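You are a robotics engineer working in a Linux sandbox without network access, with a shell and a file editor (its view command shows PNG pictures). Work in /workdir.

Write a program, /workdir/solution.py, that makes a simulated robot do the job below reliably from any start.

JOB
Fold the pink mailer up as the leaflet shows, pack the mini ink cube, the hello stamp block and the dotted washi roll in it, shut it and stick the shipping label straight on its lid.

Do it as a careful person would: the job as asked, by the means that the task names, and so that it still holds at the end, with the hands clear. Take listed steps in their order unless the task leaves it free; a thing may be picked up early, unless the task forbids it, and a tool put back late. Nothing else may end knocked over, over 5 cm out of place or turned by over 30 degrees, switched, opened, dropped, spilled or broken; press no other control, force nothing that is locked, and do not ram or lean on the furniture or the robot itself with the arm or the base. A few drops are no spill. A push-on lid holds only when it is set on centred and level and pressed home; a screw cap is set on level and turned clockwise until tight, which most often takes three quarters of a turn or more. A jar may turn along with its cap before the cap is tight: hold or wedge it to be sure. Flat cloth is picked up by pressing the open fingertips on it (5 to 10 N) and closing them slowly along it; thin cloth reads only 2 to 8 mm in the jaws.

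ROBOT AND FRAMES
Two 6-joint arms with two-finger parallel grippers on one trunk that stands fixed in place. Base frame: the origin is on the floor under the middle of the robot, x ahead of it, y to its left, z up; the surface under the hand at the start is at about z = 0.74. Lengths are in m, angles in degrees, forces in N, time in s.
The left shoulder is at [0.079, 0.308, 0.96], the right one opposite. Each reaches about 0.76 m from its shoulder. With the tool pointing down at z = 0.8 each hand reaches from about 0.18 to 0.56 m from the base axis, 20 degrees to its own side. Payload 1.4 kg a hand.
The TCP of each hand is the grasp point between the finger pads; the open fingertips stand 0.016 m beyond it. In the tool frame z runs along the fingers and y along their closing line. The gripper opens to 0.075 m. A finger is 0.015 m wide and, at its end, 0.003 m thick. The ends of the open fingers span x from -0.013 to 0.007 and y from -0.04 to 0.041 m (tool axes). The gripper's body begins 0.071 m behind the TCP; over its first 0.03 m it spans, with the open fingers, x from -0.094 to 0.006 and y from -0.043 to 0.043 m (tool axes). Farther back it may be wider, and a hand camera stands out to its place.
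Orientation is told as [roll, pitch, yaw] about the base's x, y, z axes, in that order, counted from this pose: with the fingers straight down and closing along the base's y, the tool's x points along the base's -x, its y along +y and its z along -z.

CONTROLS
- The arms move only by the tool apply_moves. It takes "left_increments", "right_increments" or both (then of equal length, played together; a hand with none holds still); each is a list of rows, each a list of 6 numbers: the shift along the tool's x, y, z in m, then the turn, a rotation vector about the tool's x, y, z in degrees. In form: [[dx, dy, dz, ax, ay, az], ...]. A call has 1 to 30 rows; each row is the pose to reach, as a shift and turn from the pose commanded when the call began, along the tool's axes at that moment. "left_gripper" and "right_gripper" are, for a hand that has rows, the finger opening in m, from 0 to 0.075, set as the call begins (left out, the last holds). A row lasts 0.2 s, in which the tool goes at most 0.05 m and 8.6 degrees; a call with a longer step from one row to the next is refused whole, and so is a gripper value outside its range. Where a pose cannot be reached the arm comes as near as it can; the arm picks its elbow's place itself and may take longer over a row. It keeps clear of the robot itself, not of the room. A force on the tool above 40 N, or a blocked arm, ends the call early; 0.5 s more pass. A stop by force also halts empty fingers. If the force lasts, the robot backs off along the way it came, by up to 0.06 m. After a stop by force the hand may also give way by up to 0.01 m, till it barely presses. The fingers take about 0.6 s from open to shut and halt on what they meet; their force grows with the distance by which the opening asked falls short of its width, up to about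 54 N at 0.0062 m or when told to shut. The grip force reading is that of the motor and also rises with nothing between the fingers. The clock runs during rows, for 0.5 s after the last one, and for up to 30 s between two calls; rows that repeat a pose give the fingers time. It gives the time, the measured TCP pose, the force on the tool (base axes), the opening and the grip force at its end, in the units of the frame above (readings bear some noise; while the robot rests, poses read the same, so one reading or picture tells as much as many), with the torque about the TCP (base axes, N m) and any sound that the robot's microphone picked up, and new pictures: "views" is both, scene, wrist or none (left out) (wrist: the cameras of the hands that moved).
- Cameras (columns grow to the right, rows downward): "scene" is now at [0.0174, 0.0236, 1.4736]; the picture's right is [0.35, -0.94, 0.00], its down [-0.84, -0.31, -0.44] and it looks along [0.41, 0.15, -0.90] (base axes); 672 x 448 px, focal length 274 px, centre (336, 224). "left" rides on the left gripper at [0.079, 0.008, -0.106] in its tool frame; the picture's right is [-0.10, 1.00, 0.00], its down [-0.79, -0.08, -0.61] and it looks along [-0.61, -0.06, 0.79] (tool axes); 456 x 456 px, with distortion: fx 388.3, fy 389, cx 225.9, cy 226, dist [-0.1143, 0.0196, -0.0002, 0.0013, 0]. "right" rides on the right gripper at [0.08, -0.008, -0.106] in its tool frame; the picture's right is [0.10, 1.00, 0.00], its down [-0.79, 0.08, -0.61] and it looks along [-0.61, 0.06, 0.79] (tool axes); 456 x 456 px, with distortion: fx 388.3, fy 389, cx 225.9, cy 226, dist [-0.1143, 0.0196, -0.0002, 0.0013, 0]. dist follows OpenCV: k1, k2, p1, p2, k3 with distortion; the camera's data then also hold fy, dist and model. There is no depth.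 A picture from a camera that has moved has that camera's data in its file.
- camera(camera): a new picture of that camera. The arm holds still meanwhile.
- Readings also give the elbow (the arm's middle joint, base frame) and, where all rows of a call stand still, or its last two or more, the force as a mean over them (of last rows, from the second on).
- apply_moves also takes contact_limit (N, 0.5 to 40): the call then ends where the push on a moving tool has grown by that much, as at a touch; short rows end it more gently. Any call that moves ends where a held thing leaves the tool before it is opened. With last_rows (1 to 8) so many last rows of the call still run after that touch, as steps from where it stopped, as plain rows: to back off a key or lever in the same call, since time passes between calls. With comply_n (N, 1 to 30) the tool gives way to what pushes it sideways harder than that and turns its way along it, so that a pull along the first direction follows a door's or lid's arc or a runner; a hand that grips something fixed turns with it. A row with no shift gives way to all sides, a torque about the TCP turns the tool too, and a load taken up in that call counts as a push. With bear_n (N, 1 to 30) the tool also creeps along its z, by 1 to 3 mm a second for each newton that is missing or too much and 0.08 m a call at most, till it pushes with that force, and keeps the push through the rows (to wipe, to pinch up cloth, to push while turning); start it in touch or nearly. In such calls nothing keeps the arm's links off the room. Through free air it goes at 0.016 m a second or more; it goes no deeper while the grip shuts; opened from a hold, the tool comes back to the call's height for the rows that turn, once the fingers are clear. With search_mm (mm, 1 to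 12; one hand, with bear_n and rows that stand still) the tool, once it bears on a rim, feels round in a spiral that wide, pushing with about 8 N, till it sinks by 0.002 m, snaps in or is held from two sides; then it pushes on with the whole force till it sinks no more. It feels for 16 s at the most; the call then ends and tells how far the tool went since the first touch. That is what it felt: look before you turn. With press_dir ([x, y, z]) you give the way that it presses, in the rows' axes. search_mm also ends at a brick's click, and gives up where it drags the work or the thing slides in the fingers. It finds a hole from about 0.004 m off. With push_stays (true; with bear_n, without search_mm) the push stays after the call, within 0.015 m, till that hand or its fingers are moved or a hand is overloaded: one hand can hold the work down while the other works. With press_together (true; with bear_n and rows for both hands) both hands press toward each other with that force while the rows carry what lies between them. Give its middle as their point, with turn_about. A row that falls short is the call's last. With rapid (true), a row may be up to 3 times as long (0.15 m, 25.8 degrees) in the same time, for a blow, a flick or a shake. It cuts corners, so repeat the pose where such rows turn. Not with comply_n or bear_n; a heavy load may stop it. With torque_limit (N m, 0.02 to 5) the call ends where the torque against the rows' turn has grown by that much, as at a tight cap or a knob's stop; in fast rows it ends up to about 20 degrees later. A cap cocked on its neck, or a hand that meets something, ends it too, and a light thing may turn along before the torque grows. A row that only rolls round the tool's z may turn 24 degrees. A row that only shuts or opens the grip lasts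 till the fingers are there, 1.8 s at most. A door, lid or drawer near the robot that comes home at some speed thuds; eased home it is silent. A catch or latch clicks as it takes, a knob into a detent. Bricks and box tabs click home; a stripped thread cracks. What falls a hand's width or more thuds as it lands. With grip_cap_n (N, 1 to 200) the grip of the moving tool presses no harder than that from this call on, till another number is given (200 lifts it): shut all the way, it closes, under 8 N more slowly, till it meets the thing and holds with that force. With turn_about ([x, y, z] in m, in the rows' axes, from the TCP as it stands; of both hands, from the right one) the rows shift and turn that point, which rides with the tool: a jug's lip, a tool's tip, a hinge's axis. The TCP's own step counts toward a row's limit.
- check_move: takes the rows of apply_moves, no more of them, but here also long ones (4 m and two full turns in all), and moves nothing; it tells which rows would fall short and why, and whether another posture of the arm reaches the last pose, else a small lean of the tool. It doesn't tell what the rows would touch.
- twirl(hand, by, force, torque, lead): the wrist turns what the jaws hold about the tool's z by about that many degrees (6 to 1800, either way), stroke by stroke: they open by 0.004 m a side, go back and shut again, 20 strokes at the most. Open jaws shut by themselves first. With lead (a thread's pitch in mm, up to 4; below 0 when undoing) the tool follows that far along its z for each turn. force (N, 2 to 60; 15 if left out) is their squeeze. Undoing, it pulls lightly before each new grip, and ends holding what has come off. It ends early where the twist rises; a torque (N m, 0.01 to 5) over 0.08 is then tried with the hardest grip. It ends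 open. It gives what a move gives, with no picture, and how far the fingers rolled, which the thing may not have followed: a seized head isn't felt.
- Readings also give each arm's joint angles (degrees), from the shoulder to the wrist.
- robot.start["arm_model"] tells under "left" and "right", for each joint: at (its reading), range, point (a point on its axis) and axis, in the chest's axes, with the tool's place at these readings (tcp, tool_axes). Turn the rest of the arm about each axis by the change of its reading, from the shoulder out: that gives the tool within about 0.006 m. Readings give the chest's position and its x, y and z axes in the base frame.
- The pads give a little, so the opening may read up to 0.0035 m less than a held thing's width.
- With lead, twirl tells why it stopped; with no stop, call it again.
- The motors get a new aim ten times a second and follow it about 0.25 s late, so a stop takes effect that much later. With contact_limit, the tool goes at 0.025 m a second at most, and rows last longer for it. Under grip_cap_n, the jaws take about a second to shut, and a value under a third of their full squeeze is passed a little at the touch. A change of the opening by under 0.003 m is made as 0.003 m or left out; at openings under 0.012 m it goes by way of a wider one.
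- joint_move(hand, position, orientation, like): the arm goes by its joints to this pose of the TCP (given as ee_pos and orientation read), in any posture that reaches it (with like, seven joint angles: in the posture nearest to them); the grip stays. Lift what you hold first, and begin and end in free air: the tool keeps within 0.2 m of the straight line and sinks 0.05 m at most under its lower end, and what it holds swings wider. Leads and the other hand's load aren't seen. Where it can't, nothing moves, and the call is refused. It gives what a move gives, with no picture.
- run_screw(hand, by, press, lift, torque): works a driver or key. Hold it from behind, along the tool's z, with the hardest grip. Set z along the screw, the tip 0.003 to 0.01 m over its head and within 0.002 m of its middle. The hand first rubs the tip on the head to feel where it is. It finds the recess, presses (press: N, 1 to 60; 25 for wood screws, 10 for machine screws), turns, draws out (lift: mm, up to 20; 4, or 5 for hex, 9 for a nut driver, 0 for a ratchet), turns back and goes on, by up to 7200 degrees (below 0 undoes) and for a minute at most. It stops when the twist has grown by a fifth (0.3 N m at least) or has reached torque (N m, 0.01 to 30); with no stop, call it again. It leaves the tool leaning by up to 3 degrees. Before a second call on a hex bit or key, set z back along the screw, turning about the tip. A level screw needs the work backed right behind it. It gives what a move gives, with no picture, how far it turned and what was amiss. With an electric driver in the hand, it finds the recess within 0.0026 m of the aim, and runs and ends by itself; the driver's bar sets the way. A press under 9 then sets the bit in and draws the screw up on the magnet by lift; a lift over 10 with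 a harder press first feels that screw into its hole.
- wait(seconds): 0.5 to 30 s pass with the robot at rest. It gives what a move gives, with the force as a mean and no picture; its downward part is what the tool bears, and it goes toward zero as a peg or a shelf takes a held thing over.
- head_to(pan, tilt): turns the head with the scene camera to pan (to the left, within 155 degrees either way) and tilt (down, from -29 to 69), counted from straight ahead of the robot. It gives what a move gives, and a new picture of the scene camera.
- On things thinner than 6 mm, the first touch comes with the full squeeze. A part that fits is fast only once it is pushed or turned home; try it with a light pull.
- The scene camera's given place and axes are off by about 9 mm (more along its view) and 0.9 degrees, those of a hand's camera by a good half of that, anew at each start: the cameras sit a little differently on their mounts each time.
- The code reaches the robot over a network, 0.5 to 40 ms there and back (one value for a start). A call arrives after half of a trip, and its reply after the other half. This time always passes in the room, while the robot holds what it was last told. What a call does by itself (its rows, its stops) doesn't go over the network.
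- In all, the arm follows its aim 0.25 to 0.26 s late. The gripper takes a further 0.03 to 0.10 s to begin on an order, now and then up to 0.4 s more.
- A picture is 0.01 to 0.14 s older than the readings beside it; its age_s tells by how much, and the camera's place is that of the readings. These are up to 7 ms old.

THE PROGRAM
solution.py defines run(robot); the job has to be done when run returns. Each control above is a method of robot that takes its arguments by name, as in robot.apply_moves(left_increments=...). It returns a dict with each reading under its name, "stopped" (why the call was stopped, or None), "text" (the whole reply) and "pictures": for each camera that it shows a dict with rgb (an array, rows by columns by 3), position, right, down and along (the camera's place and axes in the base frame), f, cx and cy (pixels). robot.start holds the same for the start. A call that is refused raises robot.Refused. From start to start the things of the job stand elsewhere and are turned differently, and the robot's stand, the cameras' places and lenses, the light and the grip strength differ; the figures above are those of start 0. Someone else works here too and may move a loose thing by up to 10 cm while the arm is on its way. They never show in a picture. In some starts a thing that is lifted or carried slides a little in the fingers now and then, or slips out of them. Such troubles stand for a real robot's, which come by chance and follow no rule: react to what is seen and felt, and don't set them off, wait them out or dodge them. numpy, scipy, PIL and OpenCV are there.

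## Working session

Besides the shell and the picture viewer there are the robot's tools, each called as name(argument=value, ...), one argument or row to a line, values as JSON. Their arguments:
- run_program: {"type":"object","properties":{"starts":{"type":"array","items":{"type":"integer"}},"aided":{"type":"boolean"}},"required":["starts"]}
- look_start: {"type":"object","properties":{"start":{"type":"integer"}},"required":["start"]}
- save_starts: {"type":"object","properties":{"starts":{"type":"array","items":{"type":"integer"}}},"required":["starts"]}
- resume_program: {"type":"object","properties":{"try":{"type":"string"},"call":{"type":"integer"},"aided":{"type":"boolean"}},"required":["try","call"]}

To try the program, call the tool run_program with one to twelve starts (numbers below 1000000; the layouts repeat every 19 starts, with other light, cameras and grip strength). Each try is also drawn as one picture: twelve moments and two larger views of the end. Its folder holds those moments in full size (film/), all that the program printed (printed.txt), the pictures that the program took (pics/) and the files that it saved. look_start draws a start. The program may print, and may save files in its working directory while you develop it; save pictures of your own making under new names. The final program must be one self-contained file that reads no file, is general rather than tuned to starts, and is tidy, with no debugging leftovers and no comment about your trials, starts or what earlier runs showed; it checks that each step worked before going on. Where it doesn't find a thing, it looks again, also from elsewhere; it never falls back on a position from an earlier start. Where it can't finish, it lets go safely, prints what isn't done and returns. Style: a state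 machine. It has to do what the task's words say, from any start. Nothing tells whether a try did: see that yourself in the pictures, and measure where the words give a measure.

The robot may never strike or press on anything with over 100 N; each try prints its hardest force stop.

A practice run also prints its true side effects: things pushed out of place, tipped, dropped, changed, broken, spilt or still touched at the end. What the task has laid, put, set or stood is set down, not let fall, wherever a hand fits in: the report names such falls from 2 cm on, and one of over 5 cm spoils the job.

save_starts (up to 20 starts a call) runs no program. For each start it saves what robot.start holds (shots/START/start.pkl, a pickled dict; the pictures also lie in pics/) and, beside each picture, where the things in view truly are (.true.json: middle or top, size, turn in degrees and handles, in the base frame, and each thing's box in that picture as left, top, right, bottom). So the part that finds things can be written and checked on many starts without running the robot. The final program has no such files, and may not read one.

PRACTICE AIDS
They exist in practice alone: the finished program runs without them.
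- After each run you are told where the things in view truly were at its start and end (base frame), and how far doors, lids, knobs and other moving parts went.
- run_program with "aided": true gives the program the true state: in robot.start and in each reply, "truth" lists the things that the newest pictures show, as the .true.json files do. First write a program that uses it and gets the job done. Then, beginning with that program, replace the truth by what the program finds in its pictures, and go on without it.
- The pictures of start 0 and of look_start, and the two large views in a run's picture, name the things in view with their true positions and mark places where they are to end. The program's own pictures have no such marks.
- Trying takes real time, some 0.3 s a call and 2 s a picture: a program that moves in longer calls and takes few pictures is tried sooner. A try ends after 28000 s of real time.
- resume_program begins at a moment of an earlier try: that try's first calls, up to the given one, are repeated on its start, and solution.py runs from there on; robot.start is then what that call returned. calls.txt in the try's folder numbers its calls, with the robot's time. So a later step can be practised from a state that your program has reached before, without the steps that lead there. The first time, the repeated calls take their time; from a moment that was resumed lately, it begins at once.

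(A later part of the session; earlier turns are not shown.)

```bash
cd /workdir && W=210 dev/lg 88.135 239 256; echo; W=210 dev/lg 88.133 529 546 | tail -22; cat dev/dry.py | head -120
```

```text
[239] look lrs box [353.3  89.   -4.6] T354,93,-4 agr 0.75 104/31/155 front=39(41) back=29~5(29) lo=-1(0) lt=1~2 lfe=86~4(90) rfe=1~2(0)
== 239 stand_back left f0 t=321.7
[241] travel l[-1 225 125] e[-1 -0.1 -0.5] F[0 -0 0] g75.0 W4/26 
[242] let_go r[-3 -42 7] e[-1.3 -3.7 0.1] F[0 1 -1] g55.9 W2/6 
[243] let_go r[-1 -41 22] e[-0 -2.5 -4.6] F[-1 -0 2] g56.0 W4/2 
[245] travel r[-10 -170 28] e[-0.9 -1.6 -0.3] F[1 1 -1] g30.0 W3/4 front:42 back:30
[247] look rs box [353.9  88.7  -4.3] T354,93,-4 agr 0.81 65/245 front=38(42) back=29~2(30) lo=-1(0) lt=1~2(-0) lfe=85~5 rfe=1~2(0) rw=-1~2(0)
[248] press_on r[-12 -171 12] e[-2.9 -2.5 -2.8] F[-0 0 1] g30.0 W3/5 
[252] press_on r[-15 -171 5] e[-6.2 -3.2 -1.1] F[3 2 -6] g30.0 W3/10 front:41 ri:0
  call 253 apply_moves {'right hand out of reach, approached as far as the arm can': "row 3 (row 3: the arm would meet the robot's body; short by 0.014 m and 3.0 degrees)"}
[253] press_on r[-20 -174 2] e[0 0 0] F[0 0 0] g30.0 W2/18 
!! stand_back: a move was cut short (out of reach)
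== 253 stand_back left f1 t=337.9
[254] back_off l[-1 225 124] e[-0.8 -0.3 -0.1] F[0 -0 -0] g75.0 W3/19 
[255] let_go r[-20 -174 2] e[0.4 0 0 ] F[-0 -0 0] g30.0 W3/19 
[256] let_go r[-30 -185 3] e[-10 -10.4 -18.7] F[-5 -7 17] g30.0 W3/4 front:40 back:29 ro:0 :T353,91,-4

[529] look lrs box [363.6 129.4  -4.2] T357,124,-5 agr 0.82 28/102/296 front=90(90) back=90(89) lid=-2 flap=1 lo=90(90) lt=81(80) li=98(99) lfe=90 lbe=90 lw=1(0) ro=90(90) rt=81(80) ri=98 rfe=90 rbe=90(89) rw=9
== 529 wing left f0 t=762.2
[530] let_go l[-53 41 37] e[-3.2 1.2 -0.1] F[0 -0 -1] g2.7 W1/2 tan:344,95,12,175
[531] let_go l[-53 42 37] e[-3.1 1.6 -0.3] F[0 -1 -1] g29.6 W1/2 
[532] let_go l[-49 41 81] e[0.7 0.3 -0.7] F[-0 0 1] g29.6 W2/1 lid:-2
[534] travel l[-0 226 144] e[-0.3 1.3 -1 ] F[0 -0 0] g75.0 W6/2 lo:89
[535] travel l[-3 226 123] e[-2.5 1 -1.7] F[0 -0 1] g75.0 W3/1 
[536] travel r[54 -150 168] e[0.8 -1.3 -3.6] F[-0 0 1] g34.0 W2/2 lo:90
[537] travel r[-53 -42 169] e[-1.3 -1 -2.1] F[0 -0 1] g34.0 W1/5 lo:89
[538] travel r[-54 -41 84] e[-2.2 -0.9 -0.5] F[0 0 -0] g34.0 W1/2 
[540] look rs box [362.6 129.7  -5. ] T357,124,-5 agr 0.91 40/224 front=90(90) back=90(89) lid=-3(-2) flap=0(1) lo=90(89) lt=81(80) li=98 lfe=90 lbe=90 lw=2 ro=90(90) rt=81(80) ri=98(99) rfe=90 rbe=90(89) rw=92
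[541] hold_front_wall r[-54 -42 36] e[-2.8 -1.4 -1 ] F[1 0 -0] g34.0 W2/2 
[544] pinch r[-50 -39 38] e[1.9 1.7 0.9] F[-0 -0 0] g2.5 W2/1 lid:-1 :T359,124,-5 z1 t0 teal:344,160,12,-94 tan:345,95,13,175 purple:388,130,12,112
[545] pinch_wall r[-48 -39 38] e[3.1 1.6 1.4] F[-1 -0 -14] g2.7 W2/12 
!! wing: the left hand finds no free way
== 545 wing left f1 t=784.2
[546] back_off l[-6 227 122] e[-1.5 1 -1.1] F[0 -0 0] g75.0 W3/13 
"""dry.py LAYOUT.. : the program on ideal arms and ideal sight; reports tight reach / clearance"""
import lib; from lib import *; from lay import LAY
lib._print=lambda *a,**k:OUT.append('!! '+' '.join(map(str,a))); OUT=[]; LOW=[]; REC=[]
import builtins,os
def reply_for(qs,gaps):
    r={'stopped':None,'time':0}
    for h,q in qs.items():
        P=Chain(h,q).pose; r[h+'_ee_pos']=(place(P,-16*EZ)+749*EZ)/1000; r[h+'_orientation']=Rotation.from_matrix(P[:3,:3]@DOWN).as_euler('xyz',degrees=True)
        r[h+'_joint angles']=np.insert(q,2,0); r[h+'_finger_gap']=gaps[h]/1000
    return r
class Fake:
    Refused=KeyError
    def __init__(s): s.q={h:solve_arm(h,stance((270,330*SIDE[h],200),180))[0] for h in HANDS}; s.g={h:75 for h in HANDS}; s.start=reply_for(s.q,s.g)
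    def __getattr__(s,n): return lambda **k:reply_for(s.q,s.g)
def dry(lay,dpose=(0,0,0)):
    F=Fake(); job=Job(F); room=job.room; tr=job.tracker; L=LAY[lay]; W={}; OUT.clear()
    lab=lying(*L['shipping label']); room.mat=lying(*L['green project mat']) if 'green project mat' in L else lab@frame((-17,315,0)); room.label.pose=lab
    for t in room.items: x,y,a=L[THINGS[t.tint]]; t.pose=lying(x,y,a-90)
    room.furnish(); tr.put_box(*L['pink mailer'],1,1)
    fx=room.fixed; m=place(inverse(room.mat),fx); plate=(fx[:,0]<153)&(fx[:,2]>84)&(np.abs(fx[:,1])<426); parts={'plate':fx[plate],'leaf':fx[(m[:,0]>232)&~plate],'feeder':fx[(m[:,0]<=232)&~plate]}
    Body.view=lambda s,n:None; Body.settle=lambda *a,**k:None; Body.get_in_step=lambda *a:None; Room.sees=lambda *a:True
    def look(s,hands=HANDS,bent=None):
        for c,a in (bent or {}).items(): tr.expect(c,a)
        return [None]*3
    Room.look=look
    def note(k,v,lim):
        key=f'{job.state}/{names()} {k}'
        if v<min(lim,W.get(key,99)): W[key]=v
    def names():
        f=sys._getframe(); o=[]
        while f:
            if f.f_globals is lib.__dict__: o.append(f.f_code.co_name)
            f=f.f_back
        o=o[::-1]; return o[2]+('>' if 'travel' in o else '')
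    def play(s,paths,pushes=None,grips=None,**o):
        F.g.update(grips or {})
        for h,p in paths.items():
            ot=OTHER[h]; P=dict(parts,hh=skin(arm_lumps(ot,s.chain(ot,F.q[ot]),F.g[ot])[:-3],16)); qs=list(p)[::-2]
            if job.state not in('make_room','pack'):
                P['item']=np.vstack([t.points() for t in room.items])
                if job.state not in('square_up','take_label'):
                    for q in qs: c=place(inverse(tr.box)@s.chain(h,q).pose,hand_shape(h,round(F.g[h]))[2]); LOW.extend(c[c[:,2]<24])
            if '>' not in names() and job.state not in('make_room','square_up','take_label') and names()not in('pick','put_aside'): REC.append((job.state+'/'+names(),h,[inverse(tr.box)@s.chain(h,q).pose for q in list(p)[::-4]],F.g[h]))
            for k,pts in P.items():
                for q in qs:
                    ch=s.chain(h,q); low=place(ch.pose,hand_shape(h,round(F.g[h]))[2][16:])[:,2].min(); ch.pose[2,3]+=500; ch.points[:,2]+=500
                    note(h[0]+'-'+k,clearance(h,ch,F.g[h],pts+500*EZ),6); note(h[0]+'-mat',low,5)
            for q in qs: note(h[0]+'-room',solve_arm(h,Chain(h,q).pose)[1],3)
            F.q[h]=s.arms[h].goal=p[-1]
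        s.reply=reply_for(F.q,F.g)
    Body.play=play
    def grip(s,h,gap,**k):
        s.clicked=True; f=sys._getframe(1).f_locals; F.g[h]=gap or (2*f['item'].half[1] if 'item' in f else 2); s.reply=reply_for(F.q,F.g)
    Body.grip=grip
    job.state='make_room'; t0=time.time(); last=plan_of(tr.box); ip=[t.pose for t in room.items]
    while job.state and not job.failures and job.state not in os.environ.get('UNTIL','').split(','):
        st_=job.state; job.step()
        if norm(plan_of(tr.box)-last)>1: last=plan_of(tr.box); OUT.append(f'drag{last.round()}')
        for i,t in enumerate(room.items):
            if t.pose is not ip[i] and not is_packed(t,tr.box): ip[i]=t.pose; OUT.append(f'{t.tint}{plan_of(t.pose).round()}')
        if job.state=='stand_ear' and any(dpose): tr.put_box(*(plan_of(tr.box)+dpose),1,1)
    builtins.print(lay,re.sub(r'\. *|(?<=\[) +',' ',' '.join(OUT)).replace('!! The mailer is folded, packed, shut and labelled ','OK'),'|',', '.join(f'{k} {v:.0f}' for k,v in W.items()),'%.0fs'%(time.time()-t0),flush=True)
    return job
if __name__=='__main__':
    for a in sys.argv[1:]: v=list(map(int,a.split(','))); dry(v[0],v[1:] or (0,0,0))
    if os.environ.get('ZONE'):
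        c=np.array(LOW); builtins.print([(x,int(np.abs(c[(c[:,0]>=x)&(c[:,0]<x+30),1]).max(initial=0))) for x in range(-180,330,30)])
```

```bash
cd /workdir && sed -n 95,234p src/10_geometry.py
```

```text
def shifted(pose, shift):
    return frame(shift) @ pose


def blend(a, b, share):
    rotation = a[:3, :3] @ turn(share * rotvec_of(a[:3, :3].T @ b[:3, :3]))
    return frame(a[:3, 3] + share * (b[:3, 3] - a[:3, 3]), rotation)


def apart(a, b):
    """Distance and angle between two poses."""
    cosine = (np.sum(a[:3, :3] * b[:3, :3]) - 1) / 2
    return norm(a[:3, 3] - b[:3, 3]), np.degrees(np.arccos(np.clip(cosine, -1, 1)))


def lying(x, y, yaw, z=0.0):
    return frame((x, y, z), turn(yaw * EZ))


def plan_of(pose):
    """x, y and yaw of a level pose."""
    return vec(pose[0, 3], pose[1, 3], atan2(pose[1, 0], pose[0, 0]))


def lattice(*axes):
    return np.stack(np.meshgrid(*axes, indexing="ij"), axis=-1).reshape(-1, len(axes)).astype(float)


def between(value, *rows):
    """Interpolates in a table whose first column is the argument."""
    table = np.array(rows, float)
    return [np.interp(value, table[:, 0], column) for column in table.T[1:]]


def stance(point, camera_side, *leans, at=(0, 0, 0)):
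    """A hand pose with the tool's point `at` on a point: fingers down and camera to a compass side,
    then the wrist leant by each (angle, compass side) in turn."""
    rotation = turn((camera_side + 180) * EZ) @ DOWN
    for lean, towards in leans:
        rotation = turn(lean * vec(-sin(towards), cos(towards), 0)) @ rotation
    return frame(point, rotation) @ frame(-vec(*at))


def to_world(position):
    return 1000 * np.asarray(position, float) - MAT_HEIGHT * EZ


# ---------------------------------------------------------------------------------------------
# Kinematics. A hand's pose has the tool's axes and its origin midway between the fingers' ends.

SHOULDER = {hand: vec(60, 300 * SIDE[hand], 960 - MAT_HEIGHT) for hand in HANDS}
JOINT_RANGE = np.array([[-148, 173], [-88, 118], [2, 175], [-88, 88], [2, 178], [-118, 118]], float)
LINKS = vec(20, 264, np.hypot(245, 60), 74, 0)
FOREARM_BEND = atan2(60, 245)
WRIST_TO_TIP = vec(44, 0, 166.3 + TIP_BEYOND_TCP)
LINK_MASS = (1.47, 0.98, 0.47, 0.4, 0.8)
JOINT_FLEX = vec(0.04, 0.04, 0.05, 0.4, 0.4, 0.4)  # degrees per N m
JOINT_PLAY = vec(0.16, 0, 0, 0.08, 0.09, 0)


class Chain:
    """An arm at given joint angles: the joints' points and axes and the hand's pose."""

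    def __init__(self, hand, q, links=LINKS, mount=np.eye(4)):
        sense = -SIDE[hand]
        out = vec(cos(q[0]), sense * sin(q[0]), 0)
        across = vec(-out[1], out[0], 0)
        pitch = q[1] + q[2] + q[3]
        slopes = vec(90, q[1], q[1] + q[2] - FOREARM_BEND, pitch, pitch + 90)
        ways = np.outer(sin(slopes), out) + np.outer(cos(slopes), EZ)
        steps = ways[:4] * links[:4, None]
        steps[0] += links[4] * across
        points = SHOULDER[hand] + np.cumsum([np.zeros(3), *steps, np.zeros(3)], axis=0)
        z = ways[3] * sin(q[4]) + sense * across * cos(q[4])
        x = ways[4] * cos(q[5]) + sense * cross(z, ways[4]) * sin(q[5])
        rotation = np.array([x, cross(z, x), z]).T
        self.points = place(mount, points)
        self.axes = np.array([sense * EZ, across, across, across, sense * ways[4], sense * z]) @ mount[:3, :3].T
        self.ways = np.array([*ways[:4], across]) @ mount[:3, :3].T
        self.pose = mount @ frame(points[5] + rotation @ WRIST_TO_TIP, rotation)

    def levers(self, point):
        """Motion of a point of the hand in mm per radian of each joint."""
        return np.cross(self.axes, point - self.points)

    def gravity(self):
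        """Torque of the arm's weight on each joint in N m."""
        p, z = self.points, self.pose[:3, 2]
        centres = np.array([(p[1] + p[2]) / 2, (p[2] + p[3]) / 2, 0.2 * p[3] + 0.8 * p[4], p[4] + 5 * z, p[4] + 80 * z])
        torque = np.zeros(6)
        for joint in range(1, 6):
            moment = np.dot(LINK_MASS[joint - 1:], centres[joint - 1:] - p[joint])
            torque[joint] = cross(moment, -0.00981 * EZ) @ self.axes[joint]
        return torque


def solve_arm(hand, pose):
    """Joint angles of the nominal arm for a pose, and how far they stay inside its limits."""
    sense = -SIDE[hand]
    x, z = pose[:3, 0], pose[:3, 2]
    wrist = pose[:3, 3] - pose[:3, :3] @ WRIST_TO_TIP - SHOULDER[hand]
    swing = atan2(wrist[1], wrist[0])
    out = vec(cos(swing), sin(swing), 0)
    sideways = np.degrees(np.arcsin(np.clip(z[1] * out[0] - z[0] * out[1], -1, 1)))
    pitch = atan2(z @ out, z[2]) % 360
    reach, rise = wrist @ out - LINKS[0] - LINKS[3] * sin(pitch), wrist[2] - LINKS[3] * cos(pitch)
    upper, fore, span = LINKS[1], LINKS[2], np.hypot(reach, rise)
    bend = np.degrees(np.arccos(np.clip((span ** 2 - upper ** 2 - fore ** 2) / (2 * upper * fore), -1, 1)))
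    lift = atan2(reach, rise) - atan2(fore * sin(bend), upper + fore * cos(bend))
    unrolled = out * cos(pitch) - EZ * sin(pitch)
    roll = atan2(cross(unrolled, x) @ z, unrolled @ x)
    elbow = bend + FOREARM_BEND
    q = vec(sense * swing, lift, elbow, pitch - lift - elbow, 90 - sense * sideways, sense * roll)
    return q, min((q - JOINT_RANGE[:, 0]).min(), (JOINT_RANGE[:, 1] - q).min(), upper + fore - span)


def read_pose(reply, hand):
    rotation = Rotation.from_euler("xyz", reply[hand + "_orientation"], degrees=True).as_matrix() @ DOWN
    return frame(to_world(reply[hand + "_ee_pos"]) + TIP_BEYOND_TCP * rotation[:, 2], rotation)


def read_joints(reply, hand):
    """Joint angles, refined by the position reading, which has finer steps than they have."""
    q = (np.delete(reply[hand + "_joint angles"], 2) * 3 + solve_arm(hand, read_pose(reply, hand))[0]) / 4
    chain = Chain(hand, q)
    tcp = place(chain.pose, -TIP_BEYOND_TCP * EZ)
    levers = np.radians(chain.levers(tcp))
    miss = to_world(reply[hand + "_ee_pos"]) - tcp
    return q + levers @ np.linalg.solve(levers.T @ levers + np.eye(3), miss)


def true_chain(hand, q, errors, swing=0.0):
    """The real arm at read joint angles; swing is the way (-1 to 1) the first joint last went."""
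    load = Chain(hand, q).gravity()
    play = np.tanh(20 * load)
    play[0] = -swing
    mount = frame(errors[0:3]) @ about(SHOULDER[hand], errors[3:6])
    return Chain(hand, q + errors[6:12] + JOINT_FLEX * load + JOINT_PLAY * play, LINKS + errors[12:17], mount)
```

```bash
cd /workdir && cat dev/at.py; cat > tmp/a.py <<'E'
from at import *
import glob
plate=skin([lattice(*BASE_PLATE)],8)
def rep(job,box,st,force=18,gap=30):
    h=job.hands['right']; job.tracker.put_box(*box,1,1)
    q,sp=job.body.joints_for('right',h.world(st)); arm=job.body.arms['right']; arm.goal=q; arm.push=-force*EZ
    o=[]
    for qq in (q,q+arm.give()):
        ch=Chain('right',qq); L=arm_lumps('right',ch,gap)
        d=[norm(skin([l],8)[:,None]-plate[None,(plate[:,0]>100)&(plate[:,1]<0)]).min() for l in L[:-2]]
        o.append((int(np.argmin(d)),round(min(d))))
    return o,q.round()
job=job_at('88.135',247)
st=stance((-12, 172, CARD), 125, (38, 125), at=(6, 0, 0))
for box in [(353.9,88.7,-4.3),(351,5,-5),(363,129,-5),(347,65,1),(365,0,0)]: print(box,rep(job,box,st))
E
dev/py tmp/a.py; grep -h "would meet" runs/0[5-8]*/log.txt | sed 's/call [0-9]*//' | sort | uniq -c | sort -rn | cut -c1-220 | head; G="look" W=60 dev/lg 88.142 240 256
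```

```text
"""job_at(RUN,CALL): an offline Job restored from a checkpoint"""
import lib; from lib import *; from mv import *
_p=lib._print; import dry; lib._print=_p
def job_at(run,n):
    d=rundir(run); _,ck=pickle.load(open(d+f'/c{n:04d}.pkl','rb')); F=dry.Fake()
    for m in moves(d):
        if m[0]<=n: F.q[m[2]]=m[4]
    F.start=dry.reply_for(F.q,F.g); job=Job(F); load_job(job,ck); return job
      2    apply_moves {'right hand out of reach, approached as far as the arm can': "row 1 (row 1: the arm would meet the robot's body; short by 0.012 m and 1.0 degrees)"}
      1    apply_moves {'right hand out of reach, approached as far as the arm can': 'row 1 (row 1: the arm would meet the other arm; short by 0.009 m and 1.0 degrees)', 'stops so far': '1, the hardest at 40 N'}
      1    apply_moves {'right hand out of reach, approached as far as the arm can': 'row 1 (row 1: the arm would meet the other arm; short by 0.009 m and 0.0 degrees)', 'stops so far': '1, the hardest at 40 N'}
      1    apply_moves {'right hand out of reach, approached as far as the arm can': 'row 1 (row 1: the arm would meet the other arm; short by 0.004 m and 1.0 degrees)'}
      1    apply_moves {'right hand out of reach, approached as far as the arm can': "row 3 (row 3: the arm would meet the robot's body; short by 0.023 m and 5.0 degrees)"}
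      1    apply_moves {'right hand out of reach, approached as far as the arm can': "row 3 (row 3: the arm would meet the robot's body; short by 0.022 m and 4.0 degrees)"}
      1    apply_moves {'right hand out of reach, approached as far as the arm can': "row 3 (row 3: the arm would meet the robot's body; short by 0.018 m and 4.0 degrees)"}
      1    apply_moves {'right hand out of reach, approached as far as the arm can': "row 3 (row 3: the arm would meet the robot's body; short by 0.014 m and 3.0 degrees)"}
      1    apply_moves {'right hand out of reach, approached as far as the arm can': "row 2 (row 2: the arm would meet the robot's body; short by 0.016 m and 3.0 degrees)"}
      1    apply_moves {'right hand out of reach, approached as far as the arm can': "row 2 (row 2: the arm would meet the robot's body; short by 0.006 m and 1.0 degrees)"}
[241] look ls box [353.6   7.6  -4.5] T352,7,-4 agr 0.81 71/
[255] look lrs box [353.6   8.4  -4.7] T353,7,-5 agr 0.74 75Traceback (most recent call last):
  File "/workdir/tmp/a.py", line 13, in <module>
    job=job_at('88.135',247)
  File "/workdir/dev/at.py", line 5, in job_at
    d=rundir(run); _,ck=pickle.load(open(d+f'/c{n:04d}.pkl','rb')); F=dry.Fake()
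                                    ~~~~^^^^^^^^^^^^^^^^^^^^^^^^^
FileNotFoundError: [Errno 2] No such file or directory: '/workdir/runs/088_start135/c0247.pkl'
```

```bash
cd /workdir && sed -i 's/,247)/,239)/' tmp/a.py && dev/py tmp/a.py;  W=200 dev/lg 88.142 241 262 | cut -c1-170
```

```text
(353.9, 88.7, -4.3) ([(10, 71), (10, 20)], array([ 37.,  20., 145., -23.,  81.,  -8.]))
(351, 5, -5) ([(10, 65), (10, 13)], array([ 20.,  13., 155., -23.,  72., -21.]))
(363, 129, -5) ([(10, 75), (10, 27)], array([ 42.,  24., 138., -21.,  85.,  -3.]))
(347, 65, 1) ([(10, 90), (10, 33)], array([ 30.,  19., 146., -21.,  74., -18.]))
(365, 0, 0) ([(10, 103), (10, 44)], array([ 16.,  18., 147., -17.,  67., -30.]))
[241] look ls box [353.6   7.6  -4.5] T352,7,-4 agr 0.81 71/100 front=16(16) back=30~3(31) lid=2~2 lfe=83~3(90)
[242] lift_front_wall l[-71 81 42] e[-1.2 0.9 -0.6] F[0 0 0] g33.4 W2/24 
[246] pinch l[-73 81 44] e[-3.1 0.9 1.7] F[0 -0 -1] g2.2 W3/25 lfe:88
[247] lift_front_wall l[-35 80 42] e[-22.3 -0.1 17.2] F[6 0 -7] g2.2 W16/24 front:60 lfe:90 :T353,7,-5
[249] lift_front_wall l[-42 81 45] e[-9.8 0.9 3.3] F[1 0 -0] g2.2 W6/26 front:50
[250] let_go l[-42 81 45] e[-10.2 1 3.3] F[1 0 -0] g2.2 W3/25 
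[251] let_go l[-37 82 42] e[-5.4 2 0.6] F[1 -0 0] g30.3 W1/25 front:31
[252] let_go l[-33 81 84] e[-1 1.2 -2.6] F[1 -0 1] g30.3 W2/25 
[255] look lrs box [353.6   8.4  -4.7] T353,7,-5 agr 0.74 75/46/128 front=30~2(31) back=30~3(31) lid=2~2 lfe=82~3(90) rfe=1~2(0)
== 255 stand_back left f0 t=341.7
[257] travel l[-0 224 125] e[-0.2 -1.3 0.1] F[0 0 -0] g75.0 W5/24 
[258] let_go r[-5 -41 6] e[-4.5 -3.6 -0.1] F[1 1 -2] g55.9 W3/5 
[259] let_go r[-1 -38 25] e[-0.7 0.2 -0.6] F[0 -0 0] g55.9 W2/3 
[261] travel r[-10 -168 30] e[-0.4 0.2 1.2] F[1 1 -3] g30.0 W4/4 
```

```bash
cd /workdir && cat > tmp/a.py <<'E'
from at import *
for run,c in (('88.133',545),('88.145',563)):
    job=job_at(run,c); hand=job.worker; room=job.room
    def pose(wing):
        lean, towards = between(wing, (0, 52, 82), (50, 56, 84), (90, 58, 105), (120, 58, 135), (160, 58, 165))
        sway = 6 * cos(wing) * np.clip(wing / 15, 0, 1)
        point = on("left wing", (LID_HINGE + 47, WING_HINGE + 37, -6), back=90, lid=sway, left_wing=wing)
        return stance(point, 170, (lean, towards))
    P=shifted(pose(hand.angle('wing')-25),vec(-5,40,10)); pts=room.obstacles('left')
    print(plan_of(job.tracker.box),plan_of(room.mat))
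    S=job.body.goal('left')
    for p in [S,hand.world(P)]+[hand.world(pose(a)) for a in (-25,0,50,90,120,160)]:
        q,sp=job.body.joints_for('left',p); print(p[:3,3].round(),q.round(),round(sp,1),round(room.room_at('left',[q],0,pts),1))
E
dev/py tmp/a.py
```

```text
[362.6 129.7  -5. ] [383.5 118.    0.2]
[380. 354. 125.] [ -13.   19.  103.   67.   69. -106.] 11.7 30.0
[443. 266. 111.] [-12.  65.  47.  99.  43. -37.] -11.1 20.9
[445. 225. 101.] [ -7.  62.  55.  90.  40. -30.] -1.7 12.2
[431. 233. 101.] [ -8.  58.  62.  88.  41. -32.] 0.5 -0.1
[396. 228. 100.] [ -9.  51.  78.  81.  37. -36.] 7.3 -0.8
[384. 207. 101.] [-10.  29. 113.  40.  30. -22.] 28.1 5.2
[386. 188. 103.] [ -2.   6. 147. -16.  46.   3.] 27.9 23.4
[403. 166. 103.] [ 20.   1. 155. -32.  89.   7.] 19.9 13.1
[363.8 116.8  -0.2] [417.5 114.   -0.7]
[361. 341. 125.] [ -11.   14.  109.   63.   71. -100.] 17.7 30.0
[433. 259. 111.] [-12.  57.  62.  87.  43. -32.] 0.7 20.7
[438. 219. 101.] [ -6.  55.  67.  79.  41. -25.] 9.3 12.3
[423. 225. 101.] [ -8.  52.  73.  77.  41. -26.] 10.9 -0.3
[389. 218. 100.] [ -9.  46.  88.  70.  37. -29.] 17.9 -0.8
[379. 196. 101.] [ -8.  24. 121.  26.  33. -11.] 31.1 5.2
[382. 176. 103.] [  3.   4. 151. -23.  55.   9.] 24.4 23.1
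[401. 156. 103.] [ 26.   2. 153. -32. 100.  11.] 21.7 12.9
```

```bash
cd /workdir && W=170 dev/lg 88.142 150 172 | cut -c1-170; echo ...; W=170 dev/lg 88.142 188 240 | grep -v travel| cut -c1-170; for s in 133 135 136 138 145; do G="lift_front_wall" W=120 dev/lg 88.$s 100 300 | sed -n 2,3p; done
```

```text
[150] pry_lid l[210 49 59] e[0 0.9 -2.8] F[-0 -0 1] g60.1 W11/25 back:14
[151] pry_lid l[207 57 98] e[-2.7 -0.4 -3.3] F[0 -0 1] g60.1 W5/25 
[154] look lrs box [349.    6.8  -1. ] T347,5,-1 agr 0.65 69/50/180 back=13(14) lid=1(-0) lo=-1
[155] travel l[222 84 118] e[-2.4 0.2 -3.2] F[0 -0 0] g18.1 W8/24 
[156] travel l[225 84 25] e[0.2 -0.2 1.8] F[0 -1 -1] g0.8 W3/25 
[158] look ls box [348.9   6.9  -0.9] T347,5,-1 agr 0.71 7/212 back=13(14) lid=1(-0) lo=-1
[159] lift_lid l[224 53 15] e[-0.7 0.3 -1.6] F[-0 0 0] g0.8 W6/25 
[160] lift_lid l[94 37 163] e[-2.2 -0.6 -2.5] F[-0 0 1] g0.8 W2/26 back:73 lid:10 flap:2 :T348,5,-2
[161] swing_lid l[234 52 83] e[21.9 12.4 13.6] F[-2 -1 -1] g0.6 W6/27 back:33 lid:2
[162] swing_lid l[210 89 76] e[-2.3 -0.6 -3.3] F[0 0 0] g0.8 W4/26 back:31 lid:1 flap:1
[165] look lrs box [350.2   7.   -1.4] T348,5,-2 agr 0.55 0/50/182 back=25~2(31) lid=2(1) flap=-0(1) lo=-1 lt=-1 li=-1 ro=-1(0)
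[165] look lrs box [349.3   6.4  -1.4] T348,5,-2 agr 0.56 0/50/182 back=26~2(31) lid=2(1) flap=-0(1) lo=-1 lt=-1 li=-1 ro=-1(0)
== 165 square_up left f0 t=237.3
== 165 stand_ear left f0 t=237.3
[166] travel l[209 91 96] e[-0.7 0.1 -3.1] F[-0 0 1] g0.8 W2/26 
[167] travel l[-71 137 99] e[1.4 -0.4 -0.1] F[-0 0 0] g0.8 W2/26 
[168] travel l[-72 138 28] e[-0.4 0.3 -1.9] F[0 0 1] g0.8 W3/26 
[170] look ls box [349.4   6.4  -1.5] T348,5,-2 agr 0.57 55/69 back=28~2(31) lid=2 li=-1(0) ro=-1(0)
[171] pry_front_ear l[-74 137 8] e[-2.1 0.5 -1.9] F[0 0 1] g0.8 W2/26 
[172] pry_front_ear l[-74 137 -0] e[-1.6 1 -1.2] F[0 0 1] g0.8 W4/26 
...
[189] look rs box [348.6   6.1  -1.3] T348,5,-1 agr 0.63 79/81 back=31(31) lid=2 lfe=30~2(29)
[190] press_on r[-3 -39 13] e[-2.6 -2.1 -0.8] F[0 0 -0] g55.9 W2/2 
[193] press_on r[-5 -40 6] e[-4.8 -3.2 -0.2] F[1 1 -4] g55.9 W1/8 front:0
[194] press_on r[-8 -41 2] e[-8.2 -4.1 -4 ] F[1 0 -24] g55.9 W2/25 
[198] look ls box [348.6   5.7  -1.5] T348,5,-1 agr 0.62 55/70 back=31~2(31) lid=2 lfe=25(29)
[199] stand_front_ear l[-71 55 17] e[1.2 1.4 0.8] F[-0 -1 -1] g0.8 W5/24 lfe:154
[201] stand_front_ear l[-74 98 27] e[-1.5 0.1 -0.8] F[0 -0 0] g0.8 W2/25 lfe:92
[202] stand_front_ear l[-73 102 63] e[-0.8 -0.6 0.9] F[0 -0 -1] g0.8 W4/25 
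[205] look lrs box [348.5   6.1  -1.4] T348,5,-1 agr 0.60 90/38/87 back=31~3(31) lid=2~2 lfe=88~2(92)
== 205 lift_front left f0 t=285.8
[208] look ls box [348.8   6.5  -1.7] T348,5,-1 agr 0.70 74/107 back=30~3(31) lid=2~2 lfe=88~2(92)
[209] lift_front_wall l[-84 84 35] e[-2 3.6 -0.5] F[0 -1 0] g33.8 W2/24 
[213] pinch l[-81 79 36] e[1.3 -0.8 0.8] F[-0 0 -0] g2.4 W2/25 front:0 lfe:89
[214] lift_front_wall l[-47 84 46] e[-34.6 4.2 21 ] F[8 -0 -6] g2.5 W15/24 front:34 :T352,7,-4
[216] lift_front_wall l[-54 86 44] e[-22.1 5.6 2.4] F[4 -0 1] g2.5 W3/25 front:24 lfe:90 :T352,7,-5
[217] let_go l[-54 86 44] e[-22.2 5.7 2.4] F[4 -0 1] g2.5 W2/25 
[218] let_go l[-42 82 37] e[-9.9 2.4 -4.5] F[2 0 3] g29.5 W3/26 front:16
[219] let_go l[-34 78 84] e[-2.4 -1.9 -2.6] F[1 1 1] g29.5 W2/25 
[222] look lrs box [353.6   9.1  -4.6] T352,7,-5 agr 0.65 72/50/126 front=22~3(16) back=30~3(31) lid=2~2 lfe=86~3(90)
!! lift_front: the front wall does not stay up
== 222 lift_front left f1 t=306.8
[223] back_off l[-43 72 82] e[-0 -0.8 -1.6] F[0 0 1] g29.5 W5/25 
[224] let_go r[-6 -42 6] e[-3.5 -1.5 -0.4] F[0 1 -1] g55.9 W1/8 
[225] let_go r[-4 -43 25] e[-1.4 -2.3 -1.6] F[-0 1 -0] g55.9 W1/2 :T352,7,-4
[226] back_off r[-5 -43 24] e[-1.6 -0.7 -0.8] F[0 0 -0] g55.9 W3/2 
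[227] back_off r[-3 -67 61] e[-0.9 1.4 -0.2] F[-0 -0 0] g55.9 W1/4 
[231] look rs box [353.1   7.9  -4.5] T352,7,-4 agr 0.76 84/124 front=16(16) back=31(31) lid=2~2 lfe=84~3(90)
[232] press_on r[-2 -37 15] e[-2 -0 0.7] F[0 1 -1] g55.9 W2/2 
[236] press_on r[-5 -41 6] e[-4.7 -3.5 -0.1] F[1 1 -4] g55.9 W2/8 
[237] press_on r[-9 -41 3] e[-8.8 -3.5 -3.6] F[1 -0 -24] g55.9 W2/23 
[158] pinch l[-82 79 37] e[0 -0.7 1.9] F[-0 0 -2] g2.7 W1/25 
[159] lift_front_wall l[-8 79 23] e[5.1 -1 -1.9] F[3 -0 -3] g2.7 W7/26 front:79 lfe:90 :T349,119,-1
[230] pinch l[-82 79 37] e[1 -1.4 1.9] F[-0 0 -2] g2.7 W1/26 lfe:90
[231] lift_front_wall l[-9 81 25] e[4.2 1 -0.1] F[3 -0 -4] g2.9 W10/26 front:75 back:30 :T354,93,-4
[268] pinch l[-85 80 32] e[-1.8 -0.4 -2.7] F[0 1 3] g2.8 W1/26 lfe:90
[269] lift_front_wall l[-20 82 30] e[-7.2 1.6 5 ] F[4 -0 -5] g2.8 W12/25 front:76 lfe:89 :T352,65,-1
[229] pinch l[-81 79 37] e[1.9 -0.5 2.6] F[-0 -0 -2] g2.9 W1/26 lfe:90
[230] lift_front_wall l[-10 80 23] e[3.1 0.1 -2 ] F[3 -0 -3] g2.9 W9/26 front:69
[188] pinch l[-84 80 33] e[-0.5 -0.4 -1.1] F[0 0 1] g2.6 W1/26 lfe:89
[189] lift_front_wall l[-11 80 24] e[1.5 -0.2 -1.4] F[3 -0 -3] g2.7 W9/26 front:75 lfe:90
```

```bash
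cd /workdir && cat src/40_tracker.py; ls runs/088_start142/o0165* runs/088_start142/o0205*; dev/py dev/mont.py 2 1 runs/088_start142/o0205s.jpg runs/088_start142/o0205l.jpg
```

```text
# ---------------------------------------------------------------------------------------------
# One estimate of the arms' errors, the cameras' mounts and the mailer's pose and folds

ARM_AT = {"left": 0, "right": 29}  # 17 kinematic errors, 6 of the camera's mount, 6 of momentary slack
SCENE_AT, BOX_AT, CREASE_AT = 58, 64, 70
ARM_SPREAD = [6, 5, 4, 0.4, 0.5, 0.5, 0.4, 0.4, 0.5, 2, 2, 2.5] + [0.55] * 5 + [5] * 3 + [0.4] * 3
SLACK = vec(0.06, 0.05, 0.03, 0.08, 0.05, 0.05)
FINGERTIP_CORNERS = np.array([(6, 39.0, -1.1), (6, -39.0, -1.1)])


class Edges:
    """Points on the mailer's rim with the places where one picture shows them."""

    def __init__(self, view, panel, local, normal, target, found, expected):
        self.view, self.expected = view, (found | expected).sum()
        self.panel, self.local, self.normal, self.target = panel[found], local[found], normal[found], target[found]
        self.miss = np.zeros(found.sum())


class Tracker:
    NAMES = np.array(list(PANELS))
    MOVED_BY = np.array([[crease in lineage(name) for crease in CREASES] for name in PANELS])

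    def __init__(self):
        spread = (ARM_SPREAD + list(SLACK)) * 2 + [6, 6, 10, 0.8, 0.8, 0.8] + [0.01] * (6 + len(CREASES))
        self.state = np.zeros(len(spread))
        self.cover = np.diag(np.square(spread))
        for at in ARM_AT.values():
            self.state[at + 4] = -1.0
        self.edges, self.locked = [], set()

    # -- what is known

    @property
    def box(self):
        x = self.state[BOX_AT:BOX_AT + 6]
        return frame(x[:3], turn((x[3], x[4], 0)) @ turn(x[5] * EZ))

    @property
    def angles(self):
        return dict(zip(CREASES, self.state[CREASE_AT:]))

    def panels(self):
        return folded(self.box, self.angles)

    def errors(self, hand):
        return self.state[ARM_AT[hand]:ARM_AT[hand] + 17]

    def chain(self, hand, view):
        slack = self.state[ARM_AT[hand] + 23:ARM_AT[hand] + 29]
        return true_chain(hand, view.joints[hand] + slack, self.errors(hand), view.swings[hand])

    def aim(self, view):
        """Gives the view its true pose; returns the camera's motion per unit of each unknown."""
        spin, slide = np.zeros((2, len(self.state), 3))

        def turns(index, axes, points):
            spin[index:index + len(axes)] = np.radians(axes)
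            slide[index:index + len(axes)] = np.cross(points, np.radians(axes))

        if view.name == "scene":
            at, mount = SCENE_AT, view.given
        else:
            at, chain = ARM_AT[view.name], self.chain(view.name, view)
            slide[at:at + 3], slide[at + 12:at + 17] = np.eye(3), chain.ways
            turns(at + 3, np.eye(3), chain.points[0])
            turns(at + 6, chain.axes, chain.points)
            turns(at + 23, chain.axes, chain.points)
            at, mount = at + 17, chain.pose @ CAMERA_MOUNT[view.name]
        view.pose = mount @ frame(self.state[at:at + 3], turn(self.state[at + 3:at + 6]))
        slide[at:at + 3] = mount[:3, :3].T
        turns(at + 3, mount[:3, :3].T, view.pose[:3, 3])
        return spin, slide

    def robot_mask(self, view):
        lumps = [lump for hand in HANDS for lump in arm_lumps(hand, self.chain(hand, view), view.gaps[hand])]
        return view.mask_of(lumps + [lattice(*BASE_PLATE)], 2 if view.name == "scene" else 5)

    # -- what may have changed

    def reset(self, index, value, spread):
        self.state[index] = value
        self.cover[index, :] = self.cover[:, index] = 0
        self.cover[index, index] = np.square(spread)

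    def put_box(self, x, y, yaw, shift, twist):
        self.reset(BOX_AT + np.arange(6), (x, y, 0, 0, 0, yaw), (shift, shift, 0.01, 0.01, 0.01, twist))

    def loosen(self, shift, twist):
        index = np.arange(BOX_AT, len(self.state))
        bends = [0 if crease in self.locked else 3 if abs(angle) > 5 else 0.5 for crease, angle in self.angles.items()]
        self.cover[index, index] += np.square([shift, shift, 0, 0, 0, twist, *bends])

    def lock(self, angles):
        self.locked |= set(angles)
        for crease, angle in angles.items():
            self.expect(crease, angle, 0.6)

    def expect(self, crease, angle=None, spread=10.0):
        index = CREASE_AT + CREASES.index(crease)
        self.reset(index, self.state[index] if angle is None else angle, spread)

    # -- what the pictures add

    def evidence(self, view, tint="pink"):
        """1 where the picture shows the colour, else 0 where the robot may be in the way, else -1."""
        tinted = view.tinted(tint)
        return tinted - (1 - tinted) * (1 - self.robot_mask(view))

    def misfit(self, view):
        """The share of the mailer in sight that the picture does not show where it is believed to be."""
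        seen = view.read(cv2.dilate(self.evidence(view), np.ones((3, 3))), card_points(self.panels()))
        return (seen < -0.5).sum() / max((np.abs(seen) > 0.5).sum(), 1)

    def find_box(self, view, guess, reach, twist):
        """Searches widely for where the mailer, folded as it is, covers the most pink."""
        points, image = card_points(folded(np.eye(4), self.angles))[::7], np.minimum(self.evidence(view), 0.5)
        for shift, angle, blur in ((16, 10, 3), (5, 3, 1.2), (1.5, 1, 0.8)):
            soft = cv2.GaussianBlur(image, (0, 0), blur)
            guess = best_plan(lambda plans: view.read(soft, spread_out(points, plans)).sum(axis=1),
                              guess, reach, shift, twist, angle)
            reach, twist = shift, angle
        self.put_box(*guess, 5, 3)

    def find_angle(self, views, crease):
        """Searches all of a crease's range for where its panels account best for the pictures' pink and edges."""
        moved = [name for name in PANELS if crease in lineage(name)]
        still = {name: pose for name, pose in self.panels().items() if name not in moved}
        outlines = [place(pose, np.insert(PANELS[name].outline, 2, 1, axis=1)) for name, pose in still.items()]
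        angles = np.arange(-14.0, 95.0, 2.0)
        trials = [folded(self.box, {**self.angles, crease: angle}) for angle in angles]
        score = -np.abs(angles - self.angles[crease]) / 400
        for view in views:
            evidence, light = self.evidence(view), np.log(view.colours(1.0)[..., 1] + 10)
            unexplained = np.minimum(evidence, 1.0 - view.mask_of(outlines, 1))
            score += view.read(unexplained, np.array([card_points(poses, moved) for poses in trials])).mean(axis=1)
            if crease == "lid":  # the walls' rims look the same as a shut lid's
                continue
            rim, eye = RIMS[crease], view.pose[:3, 3]
            for index, poses in enumerate(trials):
                face = CARD * (place(inverse(poses[crease]), eye)[2] > 0)
                inner, outer = (place(poses[crease], np.insert(rim[:, :2] + way * rim[:, 2:], 2, face, axis=1))
                                for way in (-2.5, 2.5))
                step = np.tanh(np.abs(view.read(light, inner) - view.read(light, outer)) / 0.15)
                shown = (view.read(evidence, inner) > 0.5) & (view.read(np.abs(evidence), outer) > 0.99)
                score[index] += (step * shown * (first_hit(still, eye, inner) > 0.99)).mean()
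        self.expect(crease, angles[score.argmax()], 3)

    def find_edges(self, view, images, reach):
        """Searches across each visible piece of rim for the step from card to what lies behind it."""
        red, tint, hidden = images
        poses, eye = self.panels(), view.pose[:3, 3]
        parts = []
        for number, (name, pose) in enumerate(poses.items()):
            rim = RIMS[name]
            face = CARD if place(inverse(pose), eye)[2] > 0 else 0.0
            local = np.c_[rim[:, :2], np.full(len(rim), face)]
            points = place(pose, local)
            parts.append((np.full(len(rim), number), local, points, rim[:, 2:] @ pose[:3, :2].T,
                          np.tile(pose[:3, 2], (len(rim), 1))))
        panel, local, points, outward, facing = (np.concatenate(part) for part in zip(*parts))
        pixels = view.project(points)
        along = unit(view.project(points + np.cross(facing, outward)) - pixels)
        normal = np.c_[along[:, 1], -along[:, 0]]
        normal *= np.sign(((view.project(points + outward) - pixels) * normal).sum(axis=1))[:, None]
        square = np.abs((unit(points - eye) * facing).sum(axis=1))
        keep = np.flatnonzero(view.inside(pixels, 5) & (square > 0.1) & (sample(hidden, pixels, 0) == 0))
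        keep = keep[~np.isin(self.NAMES[panel[keep]], [name for name in self.locked if name.endswith(INSIDE)])]
        for step in (3, 0.6):
            if len(keep):
                beside = eye + view.rays(pixels[keep] + step * normal[keep])
                keep = keep[np.isinf(first_hit(poses, eye, beside, self.NAMES[panel[keep]] if step < 1 else None))]
        panel, local, pixels, normal = panel[keep], local[keep], pixels[keep], normal[keep]

        steps = np.arange(-reach - 4, reach + 4.1, 0.5)
        line = pixels[:, None] + steps[None, :, None] * normal[:, None]
        light, colour, blocked = sample(red, line), sample(tint, line), sample(hidden, line, 0)
        drop = (light[:, 6:-10] - light[:, 10:-6]) / (light[:, :-16] + 20)
        plausible = (colour[:, :-16] > 0.05) & (colour[:, 16:] < -0.08) & (blocked[:, 8:-8] == 0)
        score = drop * plausible * np.exp(-0.5 * (steps[8:-8] / reach) ** 2)
        score[:, [0, -1]] = 0
        rows, best = np.arange(len(score)), np.clip(score.argmax(axis=1), 1, score.shape[1] - 2)
        before, peak, after = (drop[rows, best + k] for k in (-1, 0, 1))
        offset = steps[8:-8][best] + 0.25 * np.clip((before - after) / np.minimum(before - 2 * peak + after, -1e-5), -2, 2)
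        return Edges(view, panel, local, normal, pixels + offset[:, None] * normal, score[rows, best] > 0.08,
                     np.abs(colour[:, -1]) > 0.09)

    def rows_for(self, view, points, normal, target):
        """Misses along the normals in pixels, and their slopes for motions of the camera and of the points."""
        spin, slide = self.aim(view)
        pixels = view.project(points)
        slope = np.stack([((view.project(points + 0.1 * e) - pixels) * normal).sum(axis=1) / 0.1 for e in np.eye(3)], 1)
        moment = np.cross(points, slope)
        return ((target - pixels) * normal).sum(axis=1), -(slope @ slide.T + moment @ spin.T), slope, moment

    def edge_rows(self, edges):
        poses = self.panels()
        stack = np.array(list(poses.values()))[edges.panel]
        points = np.einsum("nij,nj->ni", stack[:, :3, :3], edges.local) + stack[:, :3, 3]
        edges.miss, rows, slope, moment = self.rows_for(edges.view, points, edges.normal, edges.target)
        axes = np.radians([EX, EY, EZ] + [poses[name][:3, :3] @ PANELS[name].axis for name in CREASES])
        pivots = [self.box[:3, 3]] * 3 + [place(poses[name], PANELS[name].pivot) for name in CREASES]
        rows[:, BOX_AT:BOX_AT + 3] = slope
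        rows[:, BOX_AT + 3:] = moment @ axes.T + slope @ np.cross(pivots, axes).T
        rows[:, CREASE_AT:] *= self.MOVED_BY[edges.panel]
        return rows

    def update(self, views, reaches=(20, 12, 7, 4, 3)):
        """Fits all unknowns to the pictures, searching ever nearer to where the edges are expected."""
        for at in ARM_AT.values():
            self.reset(at + 23 + np.arange(6), 0, SLACK)
        before, firmness = self.state.copy(), np.linalg.inv(self.cover)
        images = [(view.colours(0.7)[..., 0], redness(view.colours(1.0))) for view in views]
        for reach in reaches:
            self.edges = []
            for view, image in zip(views, images):
                self.aim(view)
                span = max(3, reach // 3) if view.name == "scene" else reach
                self.edges.append(self.find_edges(view, (*image, self.robot_mask(view)), span))
            for _ in range(3):
                weight, pull = firmness.copy(), firmness @ (before - self.state)
                for edges in self.edges:
                    if len(edges.miss):
                        rows = self.edge_rows(edges)
                        noise = max(0.6, reach / (15 if edges.view.name == "scene" else 5))
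                        trust = 1 / (8 * (noise ** 2 + edges.miss ** 2))
                        weight += rows.T @ (rows * trust[:, None])
                        pull += rows.T @ (trust * edges.miss)
                self.state += np.linalg.solve(weight, pull)
        self.cover = np.linalg.inv(weight)
        for view in views:
            self.aim(view)

    def fit_fingertips(self, view, pixels):
        """Ties a hand's camera to its fingers."""
        before, firmness = self.state.copy(), np.linalg.inv(self.cover)
        at = ARM_AT[view.name] + 17
        for _ in range(3):
            points = np.repeat(place(self.chain(view.name, view).pose, FINGERTIP_CORNERS), 2, axis=0)
            miss, rows, _, _ = self.rows_for(view, points, np.tile(np.eye(2), (2, 1)), np.repeat(pixels, 2, axis=0))
            rows[:, :at] = rows[:, at + 6:] = 0
            weight = firmness + rows.T @ rows / 0.6 ** 2
            self.state += np.linalg.solve(weight, firmness @ (before - self.state) + rows.T @ miss / 0.6 ** 2)
        self.cover = np.linalg.inv(weight)

    def agreement(self):
        """The share of the rim in sight that the last pictures showed in its place."""
        shown = sum((np.abs(edges.miss) < (1.2 if edges.view.name == "scene" else 3)).sum() for edges in self.edges)
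        return shown / max(sum(edges.expected for edges in self.edges), 20)


runs/088_start142/o0165l.jpg
runs/088_start142/o0165r.jpg
runs/088_start142/o0165s.jpg
runs/088_start142/o0205l.jpg
runs/088_start142/o0205r.jpg
runs/088_start142/o0205s.jpg
(456, 912, 3)
```

View /workdir/tmp/m.png

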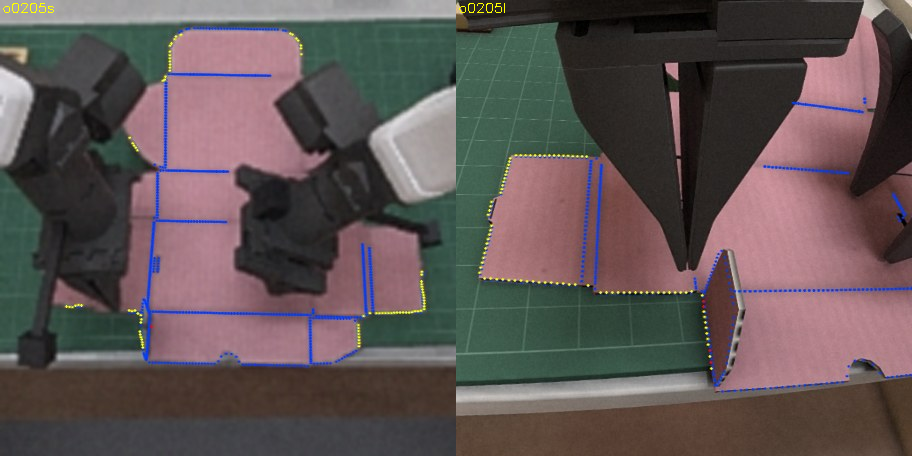

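```bash
cd /workdir && cat dev/ru.py; ls runs/088_start142/ | grep -v '^[ocuf]0' ; ls runs/088_start142/pics | sed -n 60,64p; grep -n "^21[34]\b" runs/088_start142/calls.txt | cut -c1-300
```

```text
# ru.py RUN[:FROM:TO]... : redo the saved tracker updates
from mv import *
out=[]
for s in sys.argv[1:]:
    r,a,b=(s.split(':')+['0','9999'])[:3] if ':' not in s else s.split(':')
    for f in sorted(glob.glob(rundir(r)+'/u*.pkl')):
        n=int(f[-8:-4])
        if not int(a)<=n<=int(b): continue
        D=pickle.load(open(f,'rb')); tr=unplain(D['tr']); m=[t for t in D['truth'] or [] if t['name']=='pink mailer']
        tr.update(unplain(D['views']),*D['a'],**D['k']); e=plan_of(tr.box)-(m[0]['centre'][0]*1e3,m[0]['centre'][1]*1e3,m[0]['yaw']+90) if m else np.full(3,np.nan)
        out.append((n,tr.agreement(),*e))
o=np.array(out); print(' '.join(f'{n:.0f}:{100*g:.0f}' for n,g in o[:,:2])); print('mean',np.nanmean(o[:,2:],0),'max',np.nanmax(np.abs(o[:,2:]),0))
calls.txt
film
film.png
log.txt
moves.pkl
pics
printed.txt
solution.py
070_left.png
091_left.json
091_left.png
092_scene.json
092_scene.png
213:213 294.2 s apply_moves
214:214 298.4 s apply_moves
```

```bash
cd /workdir && cat dev/mv.py | head -20; cat dev/harness.py 2>/dev/null | head -5; ls dev; grep -n "grasp_force" dev/*.py | grep -v lib.py | head
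```

```text
"""mv.py RUN FROM TO [x,y,z] : a tool point's place per move"""
import sys,glob,pickle
from lib import *
def moves(d):
    f=open(d+'/moves.pkl','rb')
    while True:
        try: yield pickle.load(f)
        except EOFError: return
def rundir(r): r=str(r); return glob.glob('/workdir/runs/%03d_%s'%(int(r.split('.')[0]),'start'+r.split('.')[1] if '.' in r else '*'))[0]
def tracker_at(d,n):
    fs=sorted(glob.glob(d+'/u*.pkl')); fs=[f for f in fs if int(f[-8:-4])<=n] or fs[:1]
    return unplain(pickle.load(open(fs[-1],'rb'))['post'])
if __name__=='__main__':
    d=rundir(sys.argv[1]); at=vec(*map(float,sys.argv[4].split(','))) if len(sys.argv)>4 else vec(0,0,0)
    for n,w,h,a,q,wf in moves(d):
        if int(sys.argv[2])<=n<=int(sys.argv[3]):
            a=unplain(a); tr=tracker_at(d,n); B=inverse(tr.box); tq=(a.goal+a.give()-q)/JOINT_GIVE
            P=true_chain(h,q-JOINT_FLEX*tq,tr.errors(h),a.heading[0]).pose; Gp=true_chain(h,a.goal,tr.errors(h)).pose
            print(n,w,h,place(B@P,at),place(B@Gp,at),'dq',(q-a.goal).round(2),'hd',a.heading,wf)

# ================= practice harness (not part of the final program) =================
import pickle, base64, zlib, time, traceback, copy, sys
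np.set_printoptions(precision=1, suppress=True, linewidth=200)
SHORT={'front wall':'front','back wall':'back','lid':'lid','tuck flap':'flap'}
at.py
build.py
cam0.py
ck.py
dry.py
e1.py
e2.py
e3.py
e3_full.py
e4.py
e5.py
e6.py
e7.py
e_back.py
e_ear.py
e_front.py
ed.py
fa.py
ft.py
geo.py
harness.py
kin.py
last
lay.py
lg
lib.py
lib0.py
mont.py
mv.py
opt.py
opt2.py
plan.py
py
rf.py
rfall.py
ru.py
strokes.py
tab.py
top.py
dev/strokes.py:51:    h.go(P(0,30),gap=34); h.go(P(0)); h.b.settle(h.h); h.b.grip(h.h,0,grip_cap_n=6); h.st('pinched %s'%h.b.reply[h.h+'_grasp_force'])
dev/strokes.py:89:        h.go(SP(S(89,t,i,R),max(g,9)),push=(0,.5,f),gap=g,grip_cap_n=cap); h.st(f'i{i} g{g} F{h.b.reply[h.h+"_grasp_force"]}')
```

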